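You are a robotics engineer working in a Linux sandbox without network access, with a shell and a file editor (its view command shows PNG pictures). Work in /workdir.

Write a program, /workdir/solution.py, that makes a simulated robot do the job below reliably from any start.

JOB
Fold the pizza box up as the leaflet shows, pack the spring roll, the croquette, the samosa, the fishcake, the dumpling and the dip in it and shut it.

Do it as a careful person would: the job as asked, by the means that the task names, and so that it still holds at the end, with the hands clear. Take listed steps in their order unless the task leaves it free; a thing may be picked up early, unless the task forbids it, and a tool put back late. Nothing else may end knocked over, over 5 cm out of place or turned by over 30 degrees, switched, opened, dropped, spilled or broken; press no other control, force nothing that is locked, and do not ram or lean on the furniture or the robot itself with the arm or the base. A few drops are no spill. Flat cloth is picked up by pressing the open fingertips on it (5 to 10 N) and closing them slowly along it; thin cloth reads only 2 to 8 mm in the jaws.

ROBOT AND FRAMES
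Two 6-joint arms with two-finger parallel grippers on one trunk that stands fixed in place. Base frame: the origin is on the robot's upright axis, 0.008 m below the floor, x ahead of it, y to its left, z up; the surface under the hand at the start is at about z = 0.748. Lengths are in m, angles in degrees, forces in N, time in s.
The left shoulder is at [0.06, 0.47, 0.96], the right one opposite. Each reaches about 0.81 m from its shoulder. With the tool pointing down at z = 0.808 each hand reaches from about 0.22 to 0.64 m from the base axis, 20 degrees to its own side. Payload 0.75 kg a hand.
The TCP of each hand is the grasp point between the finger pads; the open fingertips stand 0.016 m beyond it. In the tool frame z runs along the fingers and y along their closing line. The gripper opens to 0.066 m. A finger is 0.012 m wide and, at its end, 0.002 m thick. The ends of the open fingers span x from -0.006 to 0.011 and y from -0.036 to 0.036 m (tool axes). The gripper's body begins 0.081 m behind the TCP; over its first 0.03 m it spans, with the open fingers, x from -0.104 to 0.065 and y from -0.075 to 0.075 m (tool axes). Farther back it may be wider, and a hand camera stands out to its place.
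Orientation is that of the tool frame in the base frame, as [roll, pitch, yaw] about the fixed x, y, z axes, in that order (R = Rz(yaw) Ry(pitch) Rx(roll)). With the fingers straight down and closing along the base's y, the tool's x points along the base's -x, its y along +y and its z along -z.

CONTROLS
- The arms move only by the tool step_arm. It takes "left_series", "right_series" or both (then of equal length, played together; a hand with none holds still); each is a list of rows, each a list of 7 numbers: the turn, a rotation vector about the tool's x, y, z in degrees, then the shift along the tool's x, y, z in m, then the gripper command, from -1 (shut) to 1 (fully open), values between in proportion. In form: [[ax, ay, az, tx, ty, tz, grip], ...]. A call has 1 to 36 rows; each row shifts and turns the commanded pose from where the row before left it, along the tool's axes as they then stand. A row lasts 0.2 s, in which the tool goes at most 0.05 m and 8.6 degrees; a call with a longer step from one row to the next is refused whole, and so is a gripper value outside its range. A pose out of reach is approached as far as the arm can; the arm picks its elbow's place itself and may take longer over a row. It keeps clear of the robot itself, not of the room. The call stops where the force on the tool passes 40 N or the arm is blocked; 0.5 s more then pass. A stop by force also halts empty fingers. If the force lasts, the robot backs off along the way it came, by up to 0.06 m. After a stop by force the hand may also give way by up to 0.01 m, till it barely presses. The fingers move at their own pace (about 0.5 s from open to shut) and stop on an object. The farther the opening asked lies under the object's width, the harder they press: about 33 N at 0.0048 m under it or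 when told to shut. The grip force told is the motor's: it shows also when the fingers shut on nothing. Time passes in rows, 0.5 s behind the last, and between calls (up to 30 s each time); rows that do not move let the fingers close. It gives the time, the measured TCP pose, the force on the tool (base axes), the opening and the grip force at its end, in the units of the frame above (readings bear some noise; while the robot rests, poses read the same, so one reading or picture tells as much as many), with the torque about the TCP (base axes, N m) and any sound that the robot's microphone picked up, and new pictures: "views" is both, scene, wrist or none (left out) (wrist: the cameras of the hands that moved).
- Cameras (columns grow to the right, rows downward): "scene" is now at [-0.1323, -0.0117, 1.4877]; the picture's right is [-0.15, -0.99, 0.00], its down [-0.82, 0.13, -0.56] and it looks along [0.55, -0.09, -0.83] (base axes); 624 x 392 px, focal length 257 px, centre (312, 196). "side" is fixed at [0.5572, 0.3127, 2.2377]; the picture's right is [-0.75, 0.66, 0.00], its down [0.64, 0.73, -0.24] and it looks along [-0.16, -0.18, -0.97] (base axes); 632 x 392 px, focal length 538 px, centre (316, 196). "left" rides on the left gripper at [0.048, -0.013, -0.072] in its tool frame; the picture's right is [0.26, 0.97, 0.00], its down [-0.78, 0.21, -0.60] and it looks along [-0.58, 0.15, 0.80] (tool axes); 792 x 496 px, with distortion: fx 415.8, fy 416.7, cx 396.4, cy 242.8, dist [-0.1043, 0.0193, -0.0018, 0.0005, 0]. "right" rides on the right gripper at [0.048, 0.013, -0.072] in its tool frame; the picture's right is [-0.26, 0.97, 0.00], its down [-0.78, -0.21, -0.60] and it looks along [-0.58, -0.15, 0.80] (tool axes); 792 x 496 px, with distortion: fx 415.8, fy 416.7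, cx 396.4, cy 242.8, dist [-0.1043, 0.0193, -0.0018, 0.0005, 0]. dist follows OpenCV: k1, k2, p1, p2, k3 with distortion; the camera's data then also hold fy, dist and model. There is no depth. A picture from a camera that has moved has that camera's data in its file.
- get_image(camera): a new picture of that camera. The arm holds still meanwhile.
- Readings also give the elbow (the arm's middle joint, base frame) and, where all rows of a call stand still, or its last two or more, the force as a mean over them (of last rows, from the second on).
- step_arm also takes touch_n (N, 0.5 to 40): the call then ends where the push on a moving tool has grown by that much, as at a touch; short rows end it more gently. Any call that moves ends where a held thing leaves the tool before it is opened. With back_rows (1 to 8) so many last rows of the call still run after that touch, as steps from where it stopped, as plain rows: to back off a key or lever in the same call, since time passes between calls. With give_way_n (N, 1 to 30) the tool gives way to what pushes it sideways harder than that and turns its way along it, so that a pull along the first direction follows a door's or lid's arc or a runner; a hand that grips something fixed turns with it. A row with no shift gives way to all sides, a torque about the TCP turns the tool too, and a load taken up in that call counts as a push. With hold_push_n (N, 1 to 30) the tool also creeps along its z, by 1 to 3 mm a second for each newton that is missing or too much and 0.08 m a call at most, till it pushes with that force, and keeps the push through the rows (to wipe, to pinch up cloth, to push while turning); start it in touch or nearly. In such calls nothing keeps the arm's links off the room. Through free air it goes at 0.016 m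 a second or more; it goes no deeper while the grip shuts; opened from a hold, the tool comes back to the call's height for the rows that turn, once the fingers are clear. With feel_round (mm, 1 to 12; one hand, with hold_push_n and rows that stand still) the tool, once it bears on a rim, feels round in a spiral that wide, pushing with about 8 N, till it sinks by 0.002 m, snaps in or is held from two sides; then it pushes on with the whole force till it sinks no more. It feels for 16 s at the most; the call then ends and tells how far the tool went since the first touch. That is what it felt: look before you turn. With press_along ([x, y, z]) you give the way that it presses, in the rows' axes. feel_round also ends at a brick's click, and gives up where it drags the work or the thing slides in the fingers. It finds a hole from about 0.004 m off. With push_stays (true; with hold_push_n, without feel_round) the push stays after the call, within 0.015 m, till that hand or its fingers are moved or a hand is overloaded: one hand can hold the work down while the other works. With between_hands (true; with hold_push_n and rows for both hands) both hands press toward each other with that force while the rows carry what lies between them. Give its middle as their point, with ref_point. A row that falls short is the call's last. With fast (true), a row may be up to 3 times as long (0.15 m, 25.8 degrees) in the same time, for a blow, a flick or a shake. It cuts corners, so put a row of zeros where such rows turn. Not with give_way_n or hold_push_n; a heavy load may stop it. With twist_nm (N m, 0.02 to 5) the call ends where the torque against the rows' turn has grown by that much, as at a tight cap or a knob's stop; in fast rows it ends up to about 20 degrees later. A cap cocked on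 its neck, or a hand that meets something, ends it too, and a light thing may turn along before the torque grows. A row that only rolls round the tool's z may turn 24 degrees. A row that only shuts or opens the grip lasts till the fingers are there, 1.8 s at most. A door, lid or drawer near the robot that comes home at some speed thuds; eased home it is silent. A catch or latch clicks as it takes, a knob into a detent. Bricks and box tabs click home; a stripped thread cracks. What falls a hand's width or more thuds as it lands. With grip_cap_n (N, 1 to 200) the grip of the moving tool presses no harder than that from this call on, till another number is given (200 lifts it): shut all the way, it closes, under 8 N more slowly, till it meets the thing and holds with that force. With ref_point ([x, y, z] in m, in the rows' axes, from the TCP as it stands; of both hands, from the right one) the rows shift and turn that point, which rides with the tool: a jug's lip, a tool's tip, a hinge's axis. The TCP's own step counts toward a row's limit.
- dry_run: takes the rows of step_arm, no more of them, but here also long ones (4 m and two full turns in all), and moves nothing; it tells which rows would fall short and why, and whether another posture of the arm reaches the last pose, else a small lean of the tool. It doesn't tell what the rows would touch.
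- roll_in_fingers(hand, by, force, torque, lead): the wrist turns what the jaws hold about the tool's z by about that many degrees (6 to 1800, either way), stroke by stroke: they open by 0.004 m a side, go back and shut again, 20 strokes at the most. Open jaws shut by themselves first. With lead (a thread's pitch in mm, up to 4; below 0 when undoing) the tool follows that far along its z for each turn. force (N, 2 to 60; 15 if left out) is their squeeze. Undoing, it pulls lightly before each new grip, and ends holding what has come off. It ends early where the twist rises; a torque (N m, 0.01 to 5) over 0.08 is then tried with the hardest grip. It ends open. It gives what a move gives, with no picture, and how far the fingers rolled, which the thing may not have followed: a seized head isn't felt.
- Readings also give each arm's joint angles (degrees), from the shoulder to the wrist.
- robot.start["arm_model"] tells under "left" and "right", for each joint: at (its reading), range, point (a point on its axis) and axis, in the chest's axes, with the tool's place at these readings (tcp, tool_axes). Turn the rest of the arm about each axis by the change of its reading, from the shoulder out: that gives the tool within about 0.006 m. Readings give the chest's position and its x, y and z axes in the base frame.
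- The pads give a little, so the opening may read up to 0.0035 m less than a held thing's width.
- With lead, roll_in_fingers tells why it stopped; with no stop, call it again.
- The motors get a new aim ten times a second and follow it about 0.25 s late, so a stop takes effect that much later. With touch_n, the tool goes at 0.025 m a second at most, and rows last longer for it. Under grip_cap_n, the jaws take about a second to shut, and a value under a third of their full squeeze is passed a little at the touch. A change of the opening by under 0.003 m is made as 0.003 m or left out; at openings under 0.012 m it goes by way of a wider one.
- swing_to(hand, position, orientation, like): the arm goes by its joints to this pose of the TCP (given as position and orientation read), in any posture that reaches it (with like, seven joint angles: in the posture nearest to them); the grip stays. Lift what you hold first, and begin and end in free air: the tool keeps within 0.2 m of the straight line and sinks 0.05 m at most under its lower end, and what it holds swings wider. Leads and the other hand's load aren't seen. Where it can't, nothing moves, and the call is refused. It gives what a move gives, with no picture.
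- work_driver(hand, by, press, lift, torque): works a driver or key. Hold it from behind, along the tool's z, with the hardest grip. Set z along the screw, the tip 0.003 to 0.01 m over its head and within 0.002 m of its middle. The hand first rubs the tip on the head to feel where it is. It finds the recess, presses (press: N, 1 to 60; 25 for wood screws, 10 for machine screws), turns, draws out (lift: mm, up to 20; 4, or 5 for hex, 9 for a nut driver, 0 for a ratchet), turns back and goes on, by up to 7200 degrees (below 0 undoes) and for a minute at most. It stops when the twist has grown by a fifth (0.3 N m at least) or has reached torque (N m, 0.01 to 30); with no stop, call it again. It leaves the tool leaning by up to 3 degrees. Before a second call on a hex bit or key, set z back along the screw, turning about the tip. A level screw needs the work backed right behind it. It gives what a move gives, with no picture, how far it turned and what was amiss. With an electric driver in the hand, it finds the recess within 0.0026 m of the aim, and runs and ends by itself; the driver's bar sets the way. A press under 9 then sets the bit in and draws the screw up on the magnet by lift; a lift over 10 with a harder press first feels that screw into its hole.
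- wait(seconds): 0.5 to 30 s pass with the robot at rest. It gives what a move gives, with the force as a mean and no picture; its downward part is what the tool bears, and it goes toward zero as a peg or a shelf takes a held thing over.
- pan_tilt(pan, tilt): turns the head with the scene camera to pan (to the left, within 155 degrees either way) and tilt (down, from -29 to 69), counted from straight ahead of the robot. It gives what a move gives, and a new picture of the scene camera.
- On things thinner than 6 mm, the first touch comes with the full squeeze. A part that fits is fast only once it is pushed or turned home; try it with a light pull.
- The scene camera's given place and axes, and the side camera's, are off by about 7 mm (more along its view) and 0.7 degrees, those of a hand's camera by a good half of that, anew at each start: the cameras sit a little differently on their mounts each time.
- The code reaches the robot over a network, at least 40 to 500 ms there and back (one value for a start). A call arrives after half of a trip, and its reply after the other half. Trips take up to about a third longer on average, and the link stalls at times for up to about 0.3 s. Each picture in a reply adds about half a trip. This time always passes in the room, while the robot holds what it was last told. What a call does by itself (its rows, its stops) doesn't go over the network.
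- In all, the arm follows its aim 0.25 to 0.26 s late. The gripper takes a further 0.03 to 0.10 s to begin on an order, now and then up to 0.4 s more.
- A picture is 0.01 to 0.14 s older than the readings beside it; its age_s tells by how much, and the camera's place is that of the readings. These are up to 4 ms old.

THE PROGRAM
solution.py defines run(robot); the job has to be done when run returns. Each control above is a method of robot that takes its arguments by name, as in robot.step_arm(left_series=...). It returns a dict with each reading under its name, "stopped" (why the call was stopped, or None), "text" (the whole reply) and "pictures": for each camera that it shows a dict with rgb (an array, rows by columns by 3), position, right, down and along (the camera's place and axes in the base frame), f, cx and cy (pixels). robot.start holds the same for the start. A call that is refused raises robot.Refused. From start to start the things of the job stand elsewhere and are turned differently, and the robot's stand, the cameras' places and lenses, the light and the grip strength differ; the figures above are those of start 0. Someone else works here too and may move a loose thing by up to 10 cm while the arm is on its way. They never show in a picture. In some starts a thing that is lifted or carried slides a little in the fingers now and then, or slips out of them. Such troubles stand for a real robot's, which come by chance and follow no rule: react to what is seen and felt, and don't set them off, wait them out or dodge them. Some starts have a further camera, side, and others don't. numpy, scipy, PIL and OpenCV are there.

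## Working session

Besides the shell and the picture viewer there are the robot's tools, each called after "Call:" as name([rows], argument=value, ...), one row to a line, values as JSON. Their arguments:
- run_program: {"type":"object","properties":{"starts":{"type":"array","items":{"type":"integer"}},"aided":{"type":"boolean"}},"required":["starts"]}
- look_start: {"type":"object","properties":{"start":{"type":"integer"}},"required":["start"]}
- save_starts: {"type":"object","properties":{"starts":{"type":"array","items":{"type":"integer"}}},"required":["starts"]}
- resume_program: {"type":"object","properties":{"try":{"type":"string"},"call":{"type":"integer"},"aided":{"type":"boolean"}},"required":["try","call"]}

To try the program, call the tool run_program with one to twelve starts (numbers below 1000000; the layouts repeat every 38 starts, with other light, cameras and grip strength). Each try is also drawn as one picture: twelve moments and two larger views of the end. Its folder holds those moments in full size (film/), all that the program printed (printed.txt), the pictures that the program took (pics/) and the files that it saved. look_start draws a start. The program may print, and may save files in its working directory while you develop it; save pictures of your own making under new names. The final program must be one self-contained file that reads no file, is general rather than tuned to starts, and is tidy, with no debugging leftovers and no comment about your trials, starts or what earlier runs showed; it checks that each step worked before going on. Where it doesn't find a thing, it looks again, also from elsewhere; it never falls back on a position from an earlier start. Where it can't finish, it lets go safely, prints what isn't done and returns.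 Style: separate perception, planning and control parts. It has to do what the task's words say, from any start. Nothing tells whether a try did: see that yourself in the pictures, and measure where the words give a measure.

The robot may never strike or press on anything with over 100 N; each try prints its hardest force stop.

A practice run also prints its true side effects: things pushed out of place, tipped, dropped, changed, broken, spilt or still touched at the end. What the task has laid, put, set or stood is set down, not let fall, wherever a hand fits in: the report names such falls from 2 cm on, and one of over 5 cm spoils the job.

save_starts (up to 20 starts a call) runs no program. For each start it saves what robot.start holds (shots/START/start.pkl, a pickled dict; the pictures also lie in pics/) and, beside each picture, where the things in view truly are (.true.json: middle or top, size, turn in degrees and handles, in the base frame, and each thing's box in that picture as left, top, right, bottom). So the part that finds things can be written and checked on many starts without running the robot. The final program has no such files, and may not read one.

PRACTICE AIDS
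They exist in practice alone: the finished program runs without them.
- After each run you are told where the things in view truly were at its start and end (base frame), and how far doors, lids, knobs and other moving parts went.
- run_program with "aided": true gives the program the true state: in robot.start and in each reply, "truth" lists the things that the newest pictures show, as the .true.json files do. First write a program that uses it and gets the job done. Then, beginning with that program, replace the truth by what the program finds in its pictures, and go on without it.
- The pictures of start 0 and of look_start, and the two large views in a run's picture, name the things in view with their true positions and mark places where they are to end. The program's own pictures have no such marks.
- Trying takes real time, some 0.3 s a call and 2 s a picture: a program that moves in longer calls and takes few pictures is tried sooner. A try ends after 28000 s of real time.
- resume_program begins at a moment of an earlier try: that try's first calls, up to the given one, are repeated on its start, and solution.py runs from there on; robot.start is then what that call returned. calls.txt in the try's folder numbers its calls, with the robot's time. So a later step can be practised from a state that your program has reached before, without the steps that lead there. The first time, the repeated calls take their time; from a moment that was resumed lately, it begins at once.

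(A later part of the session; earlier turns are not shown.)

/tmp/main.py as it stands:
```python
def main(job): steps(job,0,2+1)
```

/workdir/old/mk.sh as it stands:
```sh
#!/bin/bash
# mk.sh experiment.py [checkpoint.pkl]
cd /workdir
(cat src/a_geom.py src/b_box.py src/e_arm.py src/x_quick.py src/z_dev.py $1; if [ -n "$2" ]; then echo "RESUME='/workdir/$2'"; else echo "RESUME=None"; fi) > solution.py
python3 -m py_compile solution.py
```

```bash
cd /workdir; ls; ls src dev old old/src; wc -l src/*.py; cat st.sh mk.sh out.sh
```

```text
__pycache__
calls.py
dev
mk.sh
mont.py
old
out.sh
pics
runs
shots
solution.py
src
st.sh
start0
summ.py
dev:
avg.png
base0.py
cal.pkl
camlib.py
cl.py
ed.py
fit0.py
fit1.py
fit2.py
fric.py
geo.py
ident.py
ident2.py
ident3.py
ident4.py
ident5.py
ident6.py
lay.py
lib.py
lk.py
m_survey.py
orthos.py
sim.py
tips.py
tips2.py
worlds.pkl
worlds.py

old:
e1.py
e10.py
e11.py
e12.py
e13.py
e14.py
e15.py
e16.py
e17.py
e18.py
e19.py
e2.py
e20.py
e21.py
e22.py
e23.py
e24.py
e25.py
e26.py
e27.py
e28.py
e29.py
e3.py
e30.py
e31.py
e32.py
e33.py
e34.py
e35.py
e36.py
e4.py
e5.py
e6.py
e7.py
e8.py
e9.py
mk.sh
src

old/src:
a_geom.py
b_box.py
e_arm.py
x_quick.py
z_dev.py

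src:
a_geom.py
b_model.py
c_see.py
d_plan.py
e_arm.py
f_bench.py
g_fold.py
y_run.py
z_dev.py
  166 src/a_geom.py
  223 src/b_model.py
  483 src/c_see.py
  396 src/d_plan.py
  179 src/e_arm.py
  171 src/f_bench.py
  106 src/g_fold.py
   15 src/y_run.py
   78 src/z_dev.py
 1817 total
#!/bin/bash
# st.sh first last [run_start]
cd /workdir; echo "def main(job): steps(job,$1,$2+1)" > /tmp/main.py
if [ -n "$3" ]; then d=runs/${3%_*}_start${3#*_}; ./mk.sh /tmp/main.py $d/ck_$(($1-1)).pkl; grep "CK $(($1-1))" $d/out.txt; else ./mk.sh /tmp/main.py; fi
#!/bin/bash
# mk.sh main.py [checkpoint.pkl]
cd /workdir
(cat src/[a-z]_*.py $1; if [ -n "$2" ]; then echo "RESUME='/workdir/$(ls $2)'"; else echo "RESUME=None"; fi) > solution.py
python3 -m py_compile solution.py
#!/bin/bash
# out.sh [how many runs] [lines each] [grep -v pattern]
cd /workdir; for d in $(ls -d runs/* | tail -${1:-1}); do echo "== $d"; grep -v "${3:-^$}" $d/out.txt | tail -${2:-200} | sed 's/  */ /g; s/\[ /[/g' | cut -c1-330; done
```

```bash
cd /workdir; cat src/a_geom.py src/b_model.py
```

```text
"""Folds a flat pizza box blank, packs six foods in it and shuts it.

The parts, in this order: geometry, models of the robot and the things,
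perception, planning, and control (one arm, then the job).
"""

import re
from collections import namedtuple
from functools import cache, cached_property, partial
from itertools import combinations, product

import cv2
import numpy as np
from scipy.ndimage import distance_transform_edt, label, map_coordinates
from scipy.optimize import least_squares
from scipy.sparse.csgraph import shortest_path
from scipy.spatial import ConvexHull
from scipy.spatial.distance import cdist
from scipy.spatial.transform import Rotation


class Setback(Exception):
    """Something could not be found, planned or done."""


# ===========================================================================
# Geometry (metres and degrees; poses are 4 x 4 matrices or stacks of them)
# ===========================================================================

X, Y, Z = np.eye(3)
SAME = np.eye(4)


def unit(v):
    v = np.asarray(v, float)
    return v / np.maximum(np.linalg.norm(v, axis=-1, keepdims=True), 1e-12)


def shift(x=0.0, y=0.0, z=0.0):
    pose = np.tile(SAME, np.broadcast(x, y, z).shape + (1, 1))
    pose[..., 0, 3], pose[..., 1, 3], pose[..., 2, 3] = x, y, z
    return pose


def turn(axis, degrees):
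    x, y, z = axis
    cross = np.array([[0, -z, y, 0], [z, 0, -x, 0], [-y, x, 0, 0], [0, 0, 0, 0]])
    angle = np.radians(np.asarray(degrees, float))[..., None, None]
    return SAME + np.sin(angle) * cross + (1 - np.cos(angle)) * (cross @ cross)


def flat_pose(x, y, z, yaw):
    return shift(x, y, z) @ turn(Z, yaw)


def step_pose(step):
    """Pose from a rotation vector and a shift."""
    pose = shift(*step[3:])
    pose[:3, :3] = cv2.Rodrigues(np.radians(step[:3]))[0]
    return pose


def step_of(pose):
    return np.r_[Rotation.from_matrix(pose[:3, :3]).as_rotvec(degrees=True), pose[:3, 3]]


def axes(z, x):
    """Orientation with the given z axis whose x axis lies nearest to the given one."""
    z = unit(z)
    x = unit(x - z * np.dot(x, z))
    pose = SAME.copy()
    pose[:3, :3] = np.column_stack([x, np.cross(z, x), z])
    return pose


def inverse(pose):
    return np.linalg.inv(pose)


def place(pose):
    return pose[..., :3, 3]


def yaw_of(pose):
    return np.degrees(np.arctan2(pose[..., 1, 0], pose[..., 0, 0]))


def apply(pose, points):
    """Takes rows of points from a frame to its parent."""
    return np.asarray(points, float) @ pose[..., :3, :3].swapaxes(-1, -2) + pose[..., None, :3, 3]


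def between(start, end, metres, degrees):
    """Poses after start up to end, no farther apart than the given shift and turn."""
    step = step_of(inverse(start) @ end)
    count = int(np.ceil(max(np.linalg.norm(step[3:]) / metres, np.linalg.norm(step[:3]) / degrees, 1)))
    return [start @ step_pose(step * (i + 1) / count) for i in range(count)]


def is_near(pose, other):
    return len(between(pose, other, 0.02, 8)) == 1


def rectangle(x, y):
    return np.array([(x, -y), (x, y), (-x, y), (-x, -y)])


def circle(radius, corners=12):
    angles = np.arange(corners) * 2 * np.pi / corners
    return radius * np.column_stack([np.cos(angles), np.sin(angles)])


def at_height(outline, z):
    return np.column_stack([outline, np.full(len(outline), z)])


def rim_of(outline, spacing):
    """Points along the sides of an anticlockwise outline, and the outward direction at each."""
    points, outward = [], []
    corners = at_height(outline, 0)
    for a, b in zip(corners, np.roll(corners, -1, 0)):
        count = int(np.linalg.norm(b - a) / spacing)
        points += [a + (b - a) * (i + 0.5) / count for i in range(count)]
        outward += [np.cross(unit(b - a), Z)] * count
    return np.reshape(points, (-1, 3)), np.reshape(outward, (-1, 3))


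class Solid:
    """A convex body, given by the planes of its faces."""

    def __init__(self, planes):
        self.planes = planes

    @classmethod
    def prism(cls, outline, low, high):
        hull = ConvexHull(np.vstack([at_height(outline, low), at_height(outline, high)]))
        return cls(np.unique(hull.equations.round(7) + 0.0, axis=0))

    def at(self, frame):
        return Solid(self.planes @ inverse(frame))

    def heights(self, points):
        """How far the points lie above each face; the first axis counts the faces."""
        flat = self.planes[:, :3] @ points.reshape(-1, 3).T + self.planes[:, 3:]
        return flat.reshape(-1, *points.shape[:-1])

    def distance(self, points):
        return self.heights(points).max(0)

    def hit(self, origin, rays):
        """How far along each unit ray from the origin the body is met."""
        closing = -self.planes[:, :3] @ rays.T
        closing[abs(closing) < 1e-12] = 1e-12
        crossing = self.heights(origin[None]) / closing
        enters = np.where(closing > 0, crossing, 0).max(0)
        leaves = np.where(closing < 0, crossing, np.inf).min(0)
        return np.where((enters < leaves) & (leaves > 0), enters, np.inf)


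def depth_behind(solids, origin, points):
    """How far behind each point the line of sight first meets a solid; negative where the point is hidden."""
    ranges = np.linalg.norm(points - origin, axis=1)
    rays = (points - origin) / ranges[:, None]
    return np.min([solid.hit(origin, rays) for solid in solids], axis=0) - ranges


# ===========================================================================
# Model: the robot
# ===========================================================================
# Hand poses are those of the point midway between the fingertips, with the tool's axes.

HANDS = ("left", "right")
OTHER = {"left": "right", "right": "left"}
SIGN = {"left": 1, "right": -1, "near": -1, "far": 1}
SHOULDER = {side: np.array([0.06, 0.47 * SIGN[side], 0.96]) for side in HANDS}
UPPER_ARM, FOREARM = np.array([0.0595, 0, 0.3]), 0.3
CROOK = np.degrees(np.arctan2(UPPER_ARM[0], UPPER_ARM[2]))
TIP = shift(0.0027, 0, 0.016)  # the fingertips in the tool frame
WRIST_TO_TIP = shift(z=0.1997) @ TIP
FULL_GAP = 0.066
DOWN = turn(Y, 180)
JOINT_LOW = np.array([-170, -100, CROOK + 12, -170, 10, -174])  # short of the stops and of singular postures
JOINT_HIGH = np.array([170, 68, 172, 170, 125, 174])
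CAMERA_MOUNT = {side: shift(0.0457, -0.0127 * SIGN[side], -0.0885)
                @ axes((-0.5767, 0.1527 * SIGN[side], 0.8026), np.array([0.2559 * SIGN[side], 0.9667, 0]))
                for side in HANDS}

# Balls (x, y, z, radius) that fill the hand; those of a finger ride on its jaw.
FINGER_BALLS = np.array([(0, 0.001, -0.003, 0.003), (0, 0.002, -0.015, 0.006)] + [
    (s * x, y, z, r) for s in (1, -1)
    for x, y, z, r in ((0.007, 0.005, -0.03, 0.007), (0.011, 0.01, -0.046, 0.009), (0.015, 0.015, -0.066, 0.013))])
HAND_BALLS = np.vstack([
    FINGER_BALLS, FINGER_BALLS * [1, -1, 1, 1],
    [(x, s * y, z, 0.014) for x in (-0.012, 0.012) for s in (1, -1) for y, z in ((0.025, -0.1), (0.064, -0.108))],
    [(0.051, 0.012, -0.101, 0.013), (0.051, -0.012, -0.101, 0.013), (-0.092, 0, -0.136, 0.03),
     (-0.02, 0, -0.136, 0.033), (0, 0, -0.175, 0.043), (0, 0, -0.216, 0.04)]])
BALL_JAW = np.r_[np.repeat([0.5, -0.5], len(FINGER_BALLS)), np.zeros(len(HAND_BALLS) - 2 * len(FINGER_BALLS))]
LINK_SHARES = np.linspace(0, 1, 7)[1:, None]
BALL_RADII = np.r_[HAND_BALLS[:, 3], np.full(2 * len(LINK_SHARES), 0.042)]

PLATFORM = Solid.prism([(-0.18, 0.77), (0.18, 0.77), (0.18, 0.809), (0.179, 0.81), (-0.18, 0.81)], -0.62, 0.62).at(turn(X, 90))
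ROBOT_BODY = [PLATFORM] + [Solid.prism(circle(radius, 8) + SHOULDER[side][:2], 0.8, top)
                           for side in HANDS for radius, top in ((0.105, 0.9), (0.06, 1.0))]


def arm_chain(side, q):
    """Elbow, wrist and hand pose at the joint angles q."""
    q = np.moveaxis(q, -1, 0)
    elbow = shift(*SHOULDER[side]) @ turn(Z, q[0]) @ turn(Y, q[1]) @ shift(*UPPER_ARM)
    wrist = elbow @ turn(Y, q[2]) @ shift(z=FOREARM)
    return place(elbow), place(wrist), wrist @ turn(Z, q[3]) @ turn(Y, q[4]) @ turn(Z, q[5]) @ WRIST_TO_TIP


def forward(side, q):
    return arm_chain(side, q)[2]


def joints_for(side, hand):
    """Elbow-up joint angles for a hand pose; beyond its reach the elbow comes out overstretched."""
    x, y, z = np.moveaxis(place(hand @ inverse(WRIST_TO_TIP)) - SHOULDER[side], -1, 0)
    upper = np.linalg.norm(UPPER_ARM)
    cosine = (x * x + y * y + z * z - upper ** 2 - FOREARM ** 2) / (2 * upper * FOREARM)
    bend = np.arccos(np.clip(cosine, -1, 1)) - np.arccosh(np.maximum(cosine, 1))
    lean = np.arctan2(np.hypot(x, y), z) - np.arctan2(FOREARM * np.sin(bend), upper + FOREARM * np.cos(bend))
    waist, lean, bend = np.degrees([np.arctan2(y, x), lean, bend])
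    m = turn(Y, -lean - bend) @ turn(Z, -waist) @ hand
    wrist = np.degrees([np.arctan2(m[..., 1, 2], m[..., 0, 2]), np.arccos(np.clip(m[..., 2, 2], -1, 1)),
                        np.arctan2(m[..., 2, 1], -m[..., 2, 0])])
    return np.stack([waist, lean - CROOK, bend + CROOK, *wrist], -1)


def hand_balls(hand, gap):
    return apply(hand, HAND_BALLS[:, :3] + np.multiply.outer(gap, BALL_JAW)[..., None] * Y)


def arm_balls(side, q, gap):
    """Middles of the balls of BALL_RADII: hand, forearm and upper arm."""
    elbow, wrist, hand = arm_chain(side, q)
    links = [a[..., None, :] + LINK_SHARES * (b - a)[..., None, :] for a, b in ((wrist, elbow), (elbow, SHOULDER[side]))]
    return np.concatenate([hand_balls(hand, gap), *links], -2)


def read_joints(reply, side):
    """Joint angles that go with the hand pose which the motors report."""
    roll, pitch, yaw = reply[f"{side}_orientation"]
    return joints_for(side, flat_pose(*reply[f"{side}_position"], yaw) @ turn(Y, pitch) @ turn(X, roll) @ TIP)


# ===========================================================================
# Model: the box
# ===========================================================================
# The box frame lies in the middle of the floor panel, half way through the card, with y
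# toward the lid and x away from the robot. Outlines are given as on the flat blank.

CARD = 0.003
HALF_WIDTH, HALF_LENGTH, WALL_HEIGHT = 0.1015, 0.1067, 0.0514
Panel = namedtuple("Panel", "parent crease width outline solid")


def box_panels():
    panels = {}

    def add(name, parent, crease, outward, outline):
        outline = np.array(outline)[ConvexHull(outline).vertices]
        panels[name] = Panel(parent, shift(*crease) @ axes(Z, outward), ((outline - crease) @ outward[:2]).max(),
                             outline, Solid.prism(outline, -CARD / 2, CARD / 2))

    def across(name, parent, outward, inner, outer):
        add(name, parent, (0, inner[1]), outward, [(s * x, y) for x, y in (inner, outer) for s in (1, -1)])

    across("floor", None, Y, (HALF_WIDTH, -HALF_LENGTH), (HALF_WIDTH, HALF_LENGTH))
    across("front wall", "floor", -Y, (0.103, -HALF_LENGTH), (0.103, -0.1578))
    across("wall top", "front wall", -Y, (0.103, -0.1578), (0.0985, -0.1644))
    across("inner wall", "wall top", -Y, (0.0985, -0.1644), (0.0965, -0.2127))
    across("back wall", "floor", Y, (0.102, HALF_LENGTH), (0.102, 0.158))
    across("lid", "back wall", Y, (0.0965, 0.158), (0.0965, 0.36))
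    across("lid flap", "lid", Y, (0.093, 0.36), (0.083, 0.403))
    for name in "near", "far":
        s = np.array([SIGN[name], 1])
        add(f"{name} tab", "inner wall", s * (0.056, -0.2127), -Y,
            s * [(0.038, -0.2127), (0.041, -0.2155), (0.072, -0.2155), (0.075, -0.2127)])
        add(f"{name} side", "floor", s * (HALF_WIDTH, 0), s[0] * X,
            s * [(HALF_WIDTH, -0.1032), (0.1529, -0.1032), (0.1529, 0.1032), (HALF_WIDTH, 0.1032)])
        for end, e in ("front", s * (1, -1)), ("back", s):
            add(f"{name} {end} ear", f"{name} side", e * (0.1285, 0.1032), e[1] * Y,
                e * [(0.1055, 0.1032), (0.1515, 0.1032), (0.1515, 0.1415), (0.142, 0.1612), (0.1055, 0.1612)])
        add(f"{name} wing", "lid", s * (0.0965, 0.273), s[0] * X,
            s * [(0.0965, 0.163), (0.113, 0.1695), (0.122, 0.178), (0.132, 0.193), (0.141, 0.21),
                 (0.141, 0.337), (0.0965, 0.3535)])
    return panels


PANELS = box_panels()


def carried_by(names):
    """The named panels and all that hang on them."""
    found = set(names)
    for name, panel in PANELS.items():
        if panel.parent in found:
            found.add(name)
    return found


class Box:
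    """Where the box is and how far each panel is folded at its crease."""

    def __init__(self, frame, angles=None):
        self.frame = frame
        self.angles = dict.fromkeys(PANELS, 0.0) | (angles or {})

    def folded(self, angles):
        return Box(self.frame, self.angles | angles)

    def placed(self, frame):
        return Box(frame, self.angles)

    def crease(self, name, angle):
        """Frame in the middle of a crease: x runs out along the panel when folded by the angle, z is its inner face."""
        panel = PANELS[name]
        return self.panel_frame(panel.parent) @ panel.crease @ turn(-Y, angle)

    def panel_frame(self, name):
        """Takes a panel's points from the flat blank to the base frame."""
        if name == "floor":
            return self.frame
        return self.crease(name, self.angles[name]) @ inverse(PANELS[name].crease)

    @cached_property
    def frames(self):
        return np.stack(np.broadcast_arrays(*[self.panel_frame(name) for name in PANELS]), -3)

    @cached_property
    def solids(self):
        return [panel.solid.at(frame) for panel, frame in zip(PANELS.values(), self.frames)]


# ===========================================================================
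# Model: the other things (frames on the surface that they stand on)
# ===========================================================================

BOARD_OUTLINE, BOARD_HEIGHT = rectangle(0.095, 0.155), 0.01
BOARD = Solid.prism(BOARD_OUTLINE, -0.05, BOARD_HEIGHT)

# The leaflet is a tent. Its frame lies in the middle of the printed face's foot, with x into the tent.
LEAFLET = Solid.prism([(0, 0), (0.193, 0), (0.0965, 0.265)], -0.21, 0.21).at(turn(X, 90))
LEAFLET_FACE = turn(Y, 20) @ axes(-X, -Y)
LEAFLET_PICTURES = [rectangle(0.0358, 0.0358) + (0.0998, 0.0493),
                    np.array([(-0.0903, 0.0135), (-0.0447, 0.0505), (-0.0443, 0.0675), (-0.108, 0.0935),
                              (-0.154, 0.058), (-0.1545, 0.0405)]),
                    np.array([(0.153, 0.1265), (0.1875, 0.1515), (0.138, 0.1705), (0.1015, 0.1455)])]


# A food's outline and height, the share of its height where it is widest, its colour (red over blue and over green,
# as logarithms, against the table's), the yaws that it can be told in, the turns of the hand that grip it well,
# and its place in the box.
Food = namedtuple("Food", "outline height widest tint yaws grips slot")


def rounded_bar(length, width):
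    ends = circle(width / 2) @ turn(Z, 15)[:2, :2] * (0.6, 1.035)
    return ends + np.sign(ends) * (length / 2 - 0.29 * width, 0)


FOODS = {
    "spring roll": Food(rounded_bar(0.085, 0.027), 0.024, 0.5, (0.8, 0.31), range(0, 180, 4), (0, 180), (-0.036, 0.057)),
    "croquette": Food(rounded_bar(0.056, 0.029), 0.026, 0.5, (1.0, 0.43), range(0, 180, 4), (0, 180), (0.049, 0.057)),
    "samosa": Food(circle(1, 6)[:, ::-1] * np.tile([[0.03], [0.021]], (3, 1)), 0.02, 0.4, (0.8, 0.24), range(0, 120, 4),
                   range(0, 360, 60), (-0.04, 0.008)),
    "fishcake": Food(circle(0.0245), 0.018, 0.5, (0.8, 0.34), [0], range(0, 360, 30), (0.04, 0.008)),
    "dumpling": Food(circle(0.0225), 0.026, 0.45, (0.04, 0.0), [0], range(0, 360, 30), (0.04, -0.047)),
    "dip": Food(circle(0.0225), 0.031, 1.0, (-0.12, 0.0), [0], range(0, 360, 30), (-0.04, -0.047)),
}
FOOD_SOLIDS = {name: Solid.prism(food.outline, -0.02, food.height) for name, food in FOODS.items()}


class World:
    """What is known of the things on the table."""

    def __init__(self, box, board, leaflet):
        self.box, self.board, self.leaflet = box, board, leaflet
        self.foods = {}  # frames by name
        self.table_map = None

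    @property
    def table_height(self):
        return self.board[2, 3]
```

```bash
cd /workdir; cat src/c_see.py
```

```text
# ===========================================================================
# Perception: pictures
# ===========================================================================

CAMERAS = (*HANDS, "scene")
CARD_WARMTH = 0.31  # logarithm of the card's red over blue, against the table's
NOT_CARD = np.array([-2.75, 0, 3.75])  # colour weights that give 0 on card, however lit, and 1 on the table
BRIGHT = np.full(3, 2 / 3)
Edges = namedtuple("Edges", "parts points pixels normals weights")


class Calibration:
    """What has been learnt about the arms and the cameras."""

    def __init__(self):
        self.offsets = {side: np.zeros(6) for side in HANDS}  # true joint angles less the read ones
        self.mounts = {camera: np.zeros(6) for camera in CAMERAS}  # steps from the nominal camera poses
        self.gains = {camera: np.ones(3) for camera in CAMERAS}  # colour gains that make the table grey


class View:
    """A picture with the stance that the robot had for it."""

    def __init__(self, reply, camera, calibration):
        self.camera, self.calibration, self.picture = camera, calibration, reply["pictures"][camera]
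        self.joints = {side: read_joints(reply, side) for side in HANDS}
        self.gaps = {side: reply[f"{side}_finger_gap"] for side in HANDS}
        self.hidden = self.robot_mask()
        colour = cv2.GaussianBlur(self.picture["rgb"].astype(np.float32), (0, 0), 1.0) + 3
        self.colour = colour / np.percentile(colour[..., 0][~self.hidden], 80)

    @property
    def eye(self):
        """The camera's pose by the present calibration."""
        if self.camera in HANDS:
            side = self.camera
            nominal = forward(side, self.joints[side] + self.calibration.offsets[side]) @ CAMERA_MOUNT[side]
        else:
            nominal = shift(*self.picture["position"]) @ axes(self.picture["along"], np.array(self.picture["right"]))
        return nominal @ step_pose(self.calibration.mounts[self.camera])

    def project(self, points, eye):
        lens = self.picture
        x, y, z = np.moveaxis((points - place(eye)) @ eye[:3, :3], -1, 0)
        x, y = x / np.maximum(z, 0.002), y / np.maximum(z, 0.002)
        if lens.get("dist") is not None:
            k1, k2, p1, p2, k3 = lens["dist"]
            r2 = np.minimum(x * x + y * y, 4)
            gain = 1 + r2 * (k1 + r2 * (k2 + r2 * k3)) + 2 * np.clip(p1 * y + p2 * x, -0.1, 0.1)
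            x, y = x * gain + p2 * r2, y * gain + p1 * r2
        return np.stack([lens["f"] * x + lens["cx"], lens.get("fy", lens["f"]) * y + lens["cy"]], -1)

    def pixels_a_metre(self, points, eye):
        return self.picture["f"] / np.maximum((points - place(eye)) @ eye[:3, 2], 0.04)

    def robot_mask(self):
        mask = np.zeros(self.picture["rgb"].shape[:2], np.uint8)
        for side in HANDS:
            if side == self.camera:
                sections = ((0.002, 0.006, 0.004), (-0.03, 0.016, 0.012), (-0.045, 0.023, 0.021), (-0.062, 0.031, 0.03))
                finger = np.array([(x, self.gaps[side] / 2 + y, z) for z, half, thick in sections
                                   for x in (-half, half) for y in (-0.002, thick)])
                eye = CAMERA_MOUNT[side] @ step_pose(self.calibration.mounts[side])
                for s in 1, -1:
                    cv2.fillConvexPoly(mask, cv2.convexHull(np.int32(self.project(finger * (1, s, 1), eye))), 1)
            else:
                eye = self.eye
                balls = arm_balls(side, self.joints[side] + self.calibration.offsets[side], self.gaps[side])
                radii = (BALL_RADII + 0.006) * self.pixels_a_metre(balls, eye)
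                ahead = (balls - place(eye)) @ eye[:3, 2] > 0.03
                for middle, radius in zip(self.project(balls, eye)[ahead], radii[ahead]):
                    cv2.circle(mask, middle.astype(int).tolist(), int(radius), 1, -1)
        return mask > 0

    @cached_property
    def open_colour(self):
        return np.where(self.hidden[..., None], np.nan, self.colour).astype(np.float32)

    def colours(self, pixels):
        """Colours at pixels, the lit table being about (1, 1, 1); NaN on the robot and outside the picture."""
        grid = np.float32(np.clip(pixels, -9, 9999)).reshape(-1, pixels.shape[-2], 2)
        found = cv2.remap(self.open_colour, grid, None, cv2.INTER_LINEAR, borderValue=(np.nan,) * 3)
        return found.reshape(*pixels.shape[:-1], 3) * self.calibration.gains[self.camera]

    def across(self, points, along, outward, eye):
        """Pixels of points on an edge, and the picture's direction straight out across the edge."""
        pixels = self.project(points, eye)
        normals = unit((self.project(points + 1e-4 * along, eye) - pixels)[..., ::-1] * (1, -1))
        out = np.sum(normals * (self.project(points + 1e-4 * outward, eye) - pixels), -1, keepdims=True)
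        return pixels, np.where(out < 0, -normals, normals)


def warmth(colours):
    return np.log(colours[..., 0] / colours[..., 2])


def strongest_rise(profiles, steps, reach, either_way=False):
    """Where along each profile (sampled at the steps, in pixels) it rises most within reach, and by how much."""
    rise, steps = profiles[:, 8:] - profiles[:, :-8], steps[4:-4]
    rise = np.nan_to_num(np.where(either_way, abs(rise), rise))
    best = (rise * np.maximum(1 - (steps / (reach + 2)) ** 4, 0)).argmax(1)
    strength = rise[np.arange(len(rise)), best]
    share = np.maximum(rise - 0.7 * strength[:, None], 0) * (abs(steps - steps[best, None]) < 3.5)
    return share @ steps / (share.sum(1) + 1e-9), strength


# ===========================================================================
# Perception: finding things in views from above
# ===========================================================================

class Grid:
    """Level cells over a part of the table."""

    def __init__(self, low, high, cell):
        self.low, self.cell = np.asarray(low, float), cell
        self.xy = np.stack(np.meshgrid(*[np.arange(a, b, cell) for a, b in zip(low, high)], indexing="ij"), -1)

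    def cells(self, points):
        return (points[..., :2] - self.low) / self.cell

    def colours(self, views, z, solids=()):
        """The median of what the views show at the height z; NaN where none shows it."""
        points = at_height(self.xy.reshape(-1, 2), z)
        layers = []
        for view in views:
            pixels = view.project(points, view.eye)
            pixels[depth_behind([*ROBOT_BODY, *solids], place(view.eye), points) < 0] = -9
            layers.append(view.colours(pixels.reshape(self.xy.shape)))
        layers = np.array(layers)
        order = np.argsort(layers.sum(-1, keepdims=True), 0)
        middle = np.take_along_axis(order, np.isfinite(layers[..., :1]).sum(0, keepdims=True) // 2, 0)
        return np.take_along_axis(layers, middle, 0)[0]

    def search(self, layers, band, yaws):
        """Where a pattern fits best: score, x, y and yaw.

        Each layer gives outlines, a map of what belongs inside them and one of what belongs in a band round them.
        """
        size = max(np.linalg.norm(outline, axis=1).max() for outlines, _, _ in layers for outline in outlines)
        half = int((size + band) / self.cell) + 1
        found = []
        for yaw in yaws:
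            score = 0
            for outlines, inside, outside in layers:
                shape = filled([outline @ turn(Z, -yaw)[:2, :2] / self.cell + half for outline in outlines],
                               (2 * half + 1,) * 2)
                ring = (distance_transform_edt(~shape) * self.cell < band) & ~shape
                for values, mask in (inside, shape), (outside, ring):
                    score += cv2.filter2D(np.float32(np.nan_to_num(values)), -1, np.float32(mask / mask.sum()),
                                          borderType=cv2.BORDER_CONSTANT) / (2 * len(layers))
            found.append((score.max(), *self.xy.reshape(-1, 2)[score.argmax()], yaw))
        return max(found)


def filled(polygons, shape):
    mask = np.zeros(shape, np.uint8)
    for polygon in polygons:
        cv2.fillPoly(mask, [np.int32(np.round(polygon[:, ::-1] * 16))], 1, shift=4)
    return mask > 0


def likeness(value, wanted, within):
    """1 near the wanted value, 0 at the given distance from it, -1 far off."""
    return np.clip(2.5 * (1 - abs(value - wanted) / within), -1, 1)


TABLE_GRID = Grid((0.0, -0.7), (1.0, 0.95), 0.004)
TABLE_GUESS = 0.742


def learn_table_colour(views, world=None):
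    """Sets each camera's gains by the table round the blank or, before that is found, by the brightest ground."""
    if world is None:
        points = at_height(Grid((0.25, -0.3), (0.55, 0.6), 0.01).xy.reshape(-1, 2), TABLE_GUESS)
    else:
        outlines = [TABLE_GRID.cells(apply(world.box.frame, at_height(panel.outline, 0))) for panel in PANELS.values()]
        away = distance_transform_edt(~filled(outlines, TABLE_GRID.xy.shape[:2])) * TABLE_GRID.cell
        points = at_height(TABLE_GRID.xy[(away > 0.012) & (away < 0.04)], world.table_height)
    for camera in CAMERAS:
        colours = np.vstack([view.colours(view.project(points, view.eye)) for view in views if view.camera == camera])
        colours = colours[np.isfinite(colours[:, 0])]
        if len(colours) > 50:
            colours = colours[colours[:, 2] >= np.percentile(colours[:, 2], 85 if world is None else 40)]
            views[0].calibration.gains[camera] *= np.median(colours[:, :1] / colours, axis=0)


def find_things(views, table_height):
    """Finds the flat blank, the board and the leaflet."""
    def found(name, layers, yaws):
        score, x, y, yaw = TABLE_GRID.search(layers, 0.028, yaws)
        if score < 0.33:
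            raise Setback(f"the {name} was not found")
        return flat_pose(x, y, table_height, yaw)

    colours = TABLE_GRID.colours(views, table_height + 0.005)
    card = likeness(warmth(colours), CARD_WARMTH + 0.06, 0.22)
    box = found("blank", [([panel.outline for panel in PANELS.values()], card, -card)], range(-90, 91, 2))
    slate = np.minimum(likeness(warmth(colours), -0.4, 0.22), likeness(colours[..., 2], 0.55, 0.35))
    board = found("board", [([BOARD_OUTLINE], slate, likeness(warmth(colours), 0.1, 0.25))], range(0, 180, 3))
    layers = []
    for outline in LEAFLET_PICTURES:
        middle = apply(LEAFLET_FACE, at_height(outline, 0)).mean(0)
        warm = warmth(TABLE_GRID.colours(views, table_height + middle[2]))
        layers.append(([circle(0.03) + middle[:2]], likeness(warm, 0.5, 0.35), likeness(warm, -0.1, 0.22)))
    return World(Box(box @ shift(z=CARD / 2)), board, found("leaflet", layers, range(-60, 61, 2)))


def map_table(views, world):
    """For each cell, how far it lies within the table, and how far from the other things that lie there."""
    def depth_within(mask):
        return (distance_transform_edt(mask) - distance_transform_edt(~mask)) * TABLE_GRID.cell

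    def smoothed(mask):
        return cv2.medianBlur(np.uint8(mask), 7) > 0

    colours = TABLE_GRID.colours(views, world.table_height, [LEAFLET.at(world.leaflet)])
    outlines = [(world.box.frame, panel.outline) for panel in PANELS.values()]
    outlines += [(world.board, BOARD_OUTLINE), (world.leaflet, rectangle(0.12, 0.23) + (0.1, 0))]
    known = filled([TABLE_GRID.cells(apply(frame, at_height(outline, 0))) for frame, outline in outlines], colours.shape[:2])
    gaudy = smoothed((warmth(colours) > 0.6) | (colours[..., 0] > 1.3 * colours[..., 1])) & (depth_within(known) < -0.03)
    pieces, _ = label(smoothed(known | ((warmth(colours) > -0.09) & (colours[..., 0] > 0.45))) & ~gaudy)
    ground = pieces == pieces[tuple(TABLE_GRID.cells(place(world.box.frame)).astype(int))]
    before_edge = (np.cumsum(ground, 0) == 0) & ground.any(0)
    return np.array([depth_within(ground), depth_within((ground | before_edge) & ~gaudy)])


def find_foods(views, names, middle, reach, height):
    """Finds those of the foods that stand at the given height within reach of a place; their frames by name."""
    grid = Grid(middle[:2] - reach - 0.05, middle[:2] + reach + 0.05, 0.0015)
    taken, found = np.zeros(grid.xy.shape[:2], bool), {}
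    maps = {}
    for name in names:
        food = FOODS[name]
        colours = grid.colours(views, height + food.height * food.widest)
        warm, red = warmth(colours), np.log(colours[..., 0] / colours[..., 1])
        if food.tint[0] > CARD_WARMTH:
            kind = np.minimum(likeness(warm, 1.2, 0.62), likeness(red / np.maximum(warm, 0.1), 0.37, 0.2))
            hue = likeness(red / np.maximum(warm, 0.1), food.tint[1] / food.tint[0], 0.08)
        else:
            kind = np.minimum(likeness(warm, -0.02, 0.24), likeness(colours[..., 0], 1.4, 0.78))
            hue = likeness(warm, food.tint[0], 0.1)
        maps[name] = (np.minimum(kind, 0.75 + 0.25 * hue), -kind)
    while maps:
        (score, x, y, yaw), name = max(
            (grid.search([([FOODS[name].outline], np.where(taken, -1, inside), np.where(taken, 0.5, outside))], 0.007,
                         FOODS[name].yaws), name) for name, (inside, outside) in maps.items())
        if score < 0.4:
            break
        del maps[name]
        found[name] = flat_pose(x, y, height, yaw)
        taken |= filled([grid.cells(apply(found[name], at_height(1.1 * FOODS[name].outline, 0)))], taken.shape)
    return found


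# ===========================================================================
# Perception: fitting the models to the edges in the pictures
# ===========================================================================

PARTS = [*PANELS, "board", "leaflet"]


def part_rims():
    """Points round all flat parts: their part, place, outward direction and half thickness."""
    shapes = [(name, panel.outline, 0.006, CARD / 2) for name, panel in PANELS.items()]
    shapes += [("board", BOARD_OUTLINE, 0.012, BOARD_HEIGHT / 2)]
    shapes += [("leaflet", outline, 0.012, 0.0) for outline in LEAFLET_PICTURES]
    rows = [(PARTS.index(name), point, outward, half)
            for name, outline, spacing, half in shapes for point, outward in zip(*rim_of(outline, spacing))]
    return [np.array(column) for column in zip(*rows)]


RIM_PARTS, RIM_POINTS, RIM_OUTWARD, RIM_HALF = part_rims()


def part_frames(world):
    return np.concatenate([world.box.frames, [world.board @ shift(z=BOARD_HEIGHT / 2), world.leaflet @ LEAFLET_FACE]])


def moved(frames, points, share=1):
    """Takes each point by its own frame to the base frame; with a share of 0, each direction."""
    return np.einsum("...ij,...j->...i", frames[..., :3, :3], points) + share * place(frames)


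def match_edges(view, eye, world, names, metres, pixels):
    """Finds the outlines of the named parts in a view, within the given metres plus pixels of where they are expected.

    All points of the outline that should show are returned; those that were not found have no weight.
    """
    chosen = np.isin(RIM_PARTS, [PARTS.index(name) for name in names])
    parts, points, outward = RIM_PARTS[chosen], RIM_POINTS[chosen], RIM_OUTWARD[chosen]
    frames, origin = part_frames(world)[parts], place(eye)
    sight = moved(inverse(frames), origin) - points
    points = points - np.sign(sight[:, 2:] * np.sum(sight * outward, 1, keepdims=True)) * RIM_HALF[chosen, None] * Z
    along, spots = moved(frames, np.cross(Z, outward), 0), moved(frames, points)
    beside = unit(np.cross(along, spots - origin))
    beside *= np.sign(np.sum(beside * moved(frames, outward + np.sign(points * Z), 0), 1, keepdims=True))
    behind = depth_behind(world.box.solids, origin, spots + 0.003 * beside)
    on_card = np.isfinite(np.minimum(behind, depth_behind(world.box.solids, origin, spots + 0.008 * beside)))
    middles, normals = view.across(spots, along, beside, eye)
    shown = depth_behind([*world.box.solids, *ROBOT_BODY, LEAFLET.at(world.leaflet)], origin, spots) > -0.003
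    shown &= np.isfinite(view.colours(middles[:, None] + normals[:, None] * [[-3], [3]])).all((1, 2))
    shown &= ~on_card | (np.isfinite(behind) & (behind > 0.015))
    if not shown.any():
        return Edges(parts[:0], points[:0], middles[:0], normals[:0], np.zeros(0))
    parts, points, middles, normals, on_card = parts[shown], points[shown], middles[shown], normals[shown], on_card[shown]
    reach = pixels + metres * view.pixels_a_metre(spots[shown], eye)[:, None]
    steps = np.arange(-int(reach.max()) - 5, int(reach.max()) + 5.1, 0.5)
    colours = view.colours(middles[:, None] + normals[:, None] * steps[:, None])
    mix = np.where((on_card | (parts == PARTS.index("board")))[:, None], BRIGHT, NOT_CARD)
    offsets, strength = strongest_rise(np.einsum("nsc,nc->ns", colours, mix), steps, reach, on_card[:, None])
    return Edges(parts, points, middles + normals * offsets[:, None], normals,
                 (strength > 0.22) * np.where(on_card, 0.5, 1.0))


def misfit(view, eye, frames, edges):
    """Pixels by which each edge point is off."""
    return np.sum((view.project(moved(frames[edges.parts], edges.points), eye) - edges.pixels) * edges.normals, 1)


def softened(errors, scale):
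    """Lets errors beyond the scale count for ever less."""
    return np.sign(errors) * np.sqrt(np.log1p((errors / scale) ** 2))


MOUNT_SPREAD = np.array([0.3, 0.3, 0.3, 0.004, 0.004, 0.004])
OFFSET_SPREAD = np.array([0.8, 0.6, 0.8, 2.5, 2.5, 2.5])


def match_fingers(views):
    """Finds the open fingers' edges in the views of one hand, and by them how its camera sits."""
    view, rows = views[0], []
    for s in 1, -1:
        for start, end, count in (((-0.0039, 0, 0), (0.0038, 0, 0), 6),
                                  ((-0.00545, 0.0001, -0.002), (-0.01315, 0.0018, -0.03), 8),
                                  ((0.0054, 0.0027, -0.002), (0.01215, 0.00655, -0.025), 8)):
            line = np.linspace(start, end, count)
            rows += [np.multiply((p + Y * FULL_GAP / 2, unit(line[-1] - line[0]), p - (0, 0.002, -0.015)), (1, s, 1))
                     for p in line]
    points, along, outward = np.moveaxis(rows, 1, 0)
    light = np.sqrt(np.mean([other.colour.mean(2) for other in views], axis=0))
    mount = np.zeros(6)

    def eye(step):
        return CAMERA_MOUNT[view.camera] @ step_pose(step)

    for reach in 35, 20, 8, 4, 3:
        middles, normals = view.across(points, along, outward, eye(mount))
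        steps = np.arange(-reach - 5, reach + 5.1, 0.5)
        lines = middles[:, None] + normals[:, None] * steps[:, None]
        offsets, _ = strongest_rise(map_coordinates(light, [lines[..., 1], lines[..., 0]], order=1), steps, reach)
        edges = Edges(np.zeros(len(points), int), points, middles + normals * offsets[:, None], normals, 1)
        mount = least_squares(lambda step: np.r_[softened(misfit(view, eye(step), SAME[None], edges), reach / 3),
                                                 step / MOUNT_SPREAD], mount, x_scale=MOUNT_SPREAD).x
    view.calibration.mounts[view.camera] = mount
    return edges


def calibrate(views, fingers, world, reaches):
    """Fits the joints' offsets, the cameras' mounts and the things' places to all views together."""
    calibration = views[0].calibration
    spread = np.r_[np.tile(OFFSET_SPREAD, 2), np.tile(MOUNT_SPREAD, 2), 2 * MOUNT_SPREAD,
                   np.tile([0.05, 0.05, 10], 3), 0.02]

    def adopt(x):
        calibration.offsets = dict(zip(HANDS, x[:12].reshape(2, 6)))
        calibration.mounts = dict(zip(CAMERAS, x[12:30].reshape(3, 6)))
        box, board, leaflet = [frame @ flat_pose(dx, dy, x[39], yaw) for frame, (dx, dy, yaw)
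                               in zip((world.box.frame, world.board, world.leaflet), x[30:39].reshape(3, 3))]
        return World(Box(box), board, leaflet)

    def errors(x):
        frames, parts = part_frames(adopt(x)), [x / spread]
        for view, edges in zip(views, matches):
            off = softened(misfit(view, view.eye, frames, edges), reach / 3) * reach / 3
            parts.append(off * edges.weights * (4 if view.camera == "scene" else 2) / np.sqrt(len(off) + 20))
        for side in HANDS:
            view = next(view for view in views if view.camera == side)
            eye = CAMERA_MOUNT[side] @ step_pose(calibration.mounts[side])
            parts.append(softened(misfit(view, eye, SAME[None], fingers[side]), 2))
        return np.concatenate(parts)

    for reach in reaches:
        matches = [match_edges(view, view.eye, world, PARTS, 0, reach / (3 if view.camera == "scene" else 1))
                   for view in views]
        start = np.concatenate([*calibration.offsets.values(), *calibration.mounts.values(), np.zeros(10)])
        world = adopt(least_squares(errors, start, x_scale=spread, max_nfev=8, method="lm").x)
    return world


# ===========================================================================
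# Perception: following the box as it is folded and moved
# ===========================================================================

def contrast(views, guesses, names, every):
    """For a stack of guessed boxes, how plainly the views show edges round the named panels."""
    chosen = np.flatnonzero(np.isin(RIM_PARTS, [PARTS.index(name) for name in names]))[::every]
    frames = guesses.frames[:, RIM_PARTS[chosen]]
    spots = moved(frames, RIM_POINTS[chosen])
    along, outward = [moved(frames, way, 0) for way in (np.cross(Z, RIM_OUTWARD[chosen]), RIM_OUTWARD[chosen])]
    total = 0
    for view in views:
        pixels, normals = view.across(spots, along, outward, view.eye)
        step = normals * (1 + 0.005 * view.pixels_a_metre(spots, view.eye))[..., None]
        inner, outer = view.colours(pixels - step), view.colours(pixels + step)
        edge = np.clip(np.maximum((outer - inner) @ NOT_CARD, abs((outer - inner) @ BRIGHT)), 0, 0.5)
        total += np.nansum(edge - np.clip(inner @ NOT_CARD - 0.4, 0, 0.5), -1)
    return total


def search_place(views, box, names, metres, degrees):
    offsets = np.arange(-metres, metres + 0.001, 0.006)
    x, y = np.reshape(np.meshgrid(offsets, offsets), (2, -1))
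    found = []
    for yaw in range(-degrees, degrees + 1, 2):
        frames = box.frame @ flat_pose(x, y, 0, yaw)
        scores = contrast(views, box.placed(frames), names, 4)
        found.append((scores.max(), frames[scores.argmax()]))
    return box.placed(max(found, key=lambda pair: pair[0])[1])


def search_angles(views, box, ranges):
    """Tries the angles in the ranges, crease by crease; the back wall and the lid are tried together."""
    chain = [name for name in ("back wall", "lid") if name in ranges]
    for group in [chain] * bool(chain) + [[name] for name in PANELS if name in ranges and name not in chain]:
        angles = np.array(list(product(*[np.arange(ranges[name][0], ranges[name][1] + 1, 2.0) for name in group])))
        scores = contrast(views, box.folded(dict(zip(group, angles.T))), carried_by(group), len(group))
        box = box.folded(dict(zip(group, angles[scores.argmax()])))
    return box


def fit_box(views, world, box, names):
    """Fits the box's place and the named creases to the edges in the views, as the first view's hand has it.

    Gives the box, the share of its outline that was found, and for each crease the length of edge that bears it out.
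    """
    play = np.array([0.25, 0.25, 0.25, 0.002, 0.002, 0.002])
    spread = np.r_[0.01, 0.01, 3, [8] * len(names), play * (1, 1, 1, 0.25, 0.25, 0.25), np.tile(play, len(views) - 1)]
    eyes = [view.eye for view in views]

    def unpack(x):
        angles = {name: box.angles[name] + change for name, change in zip(names, x[3:])}
        guess = box.placed(box.frame @ flat_pose(x[0], x[1], 0, x[2])).folded(angles)
        steps = x[3 + len(names):].reshape(-1, 6)
        return World(guess, world.board, world.leaflet), [eye @ step_pose(step) for eye, step in zip(eyes, steps)]

    def match(x, metres):
        guess, looks = unpack(x)
        matches = [match_edges(view, eye, guess, PANELS, metres, 2) for view, eye in zip(views, looks)]
        scales = [0.7 + metres / 4 * view.pixels_a_metre(moved(guess.box.frames[edges.parts], edges.points), eye)
                  for view, eye, edges in zip(views, looks, matches)]
        return matches, np.concatenate(scales), np.concatenate([edges.weights for edges in matches])

    def offsets(x):
        guess, looks = unpack(x)
        return np.concatenate([misfit(view, eye, guess.box.frames, edges) for view, eye, edges in zip(views, looks, matches)])

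    x = np.zeros(len(spread))
    for metres in 0.008, 0.005, 0.003:
        matches, scales, weights = match(x, metres)
        x = least_squares(lambda x: np.r_[softened(offsets(x), scales) * weights * 0.7, x / spread], x,
                          x_scale=spread, max_nfev=6).x
    parts = np.concatenate([edges.parts for edges in matches])
    votes = np.where((weights > 0) & (abs(offsets(x)) < 2.2 * scales), 1, -1)
    support = {name: 0.006 * votes[np.isin(parts, [PARTS.index(part) for part in carried_by([name])])].sum() for name in names}
    return unpack(x)[0].box, (votes > 0).sum() / (len(votes) + 15), support


def track_box(views, world, ranges):
    """The box as the views show it, the creases named in ranges being sought anew; raises if they leave it in doubt."""
    still = set(PANELS) - carried_by(ranges)
    for metres, degrees in (0.018, 6), (0.132, 40):
        guess = search_angles(views, search_place(views, world.box, still, metres, degrees), ranges)
        box, share, support = fit_box(views, world, guess, list(ranges))
        if share > 0.6:
            break
    else:
        raise Setback("the box was not seen clearly")
    for name, length in support.items():
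        if length < 0.04:
            raise Setback(f"the {name} was not seen clearly")
    return box
```

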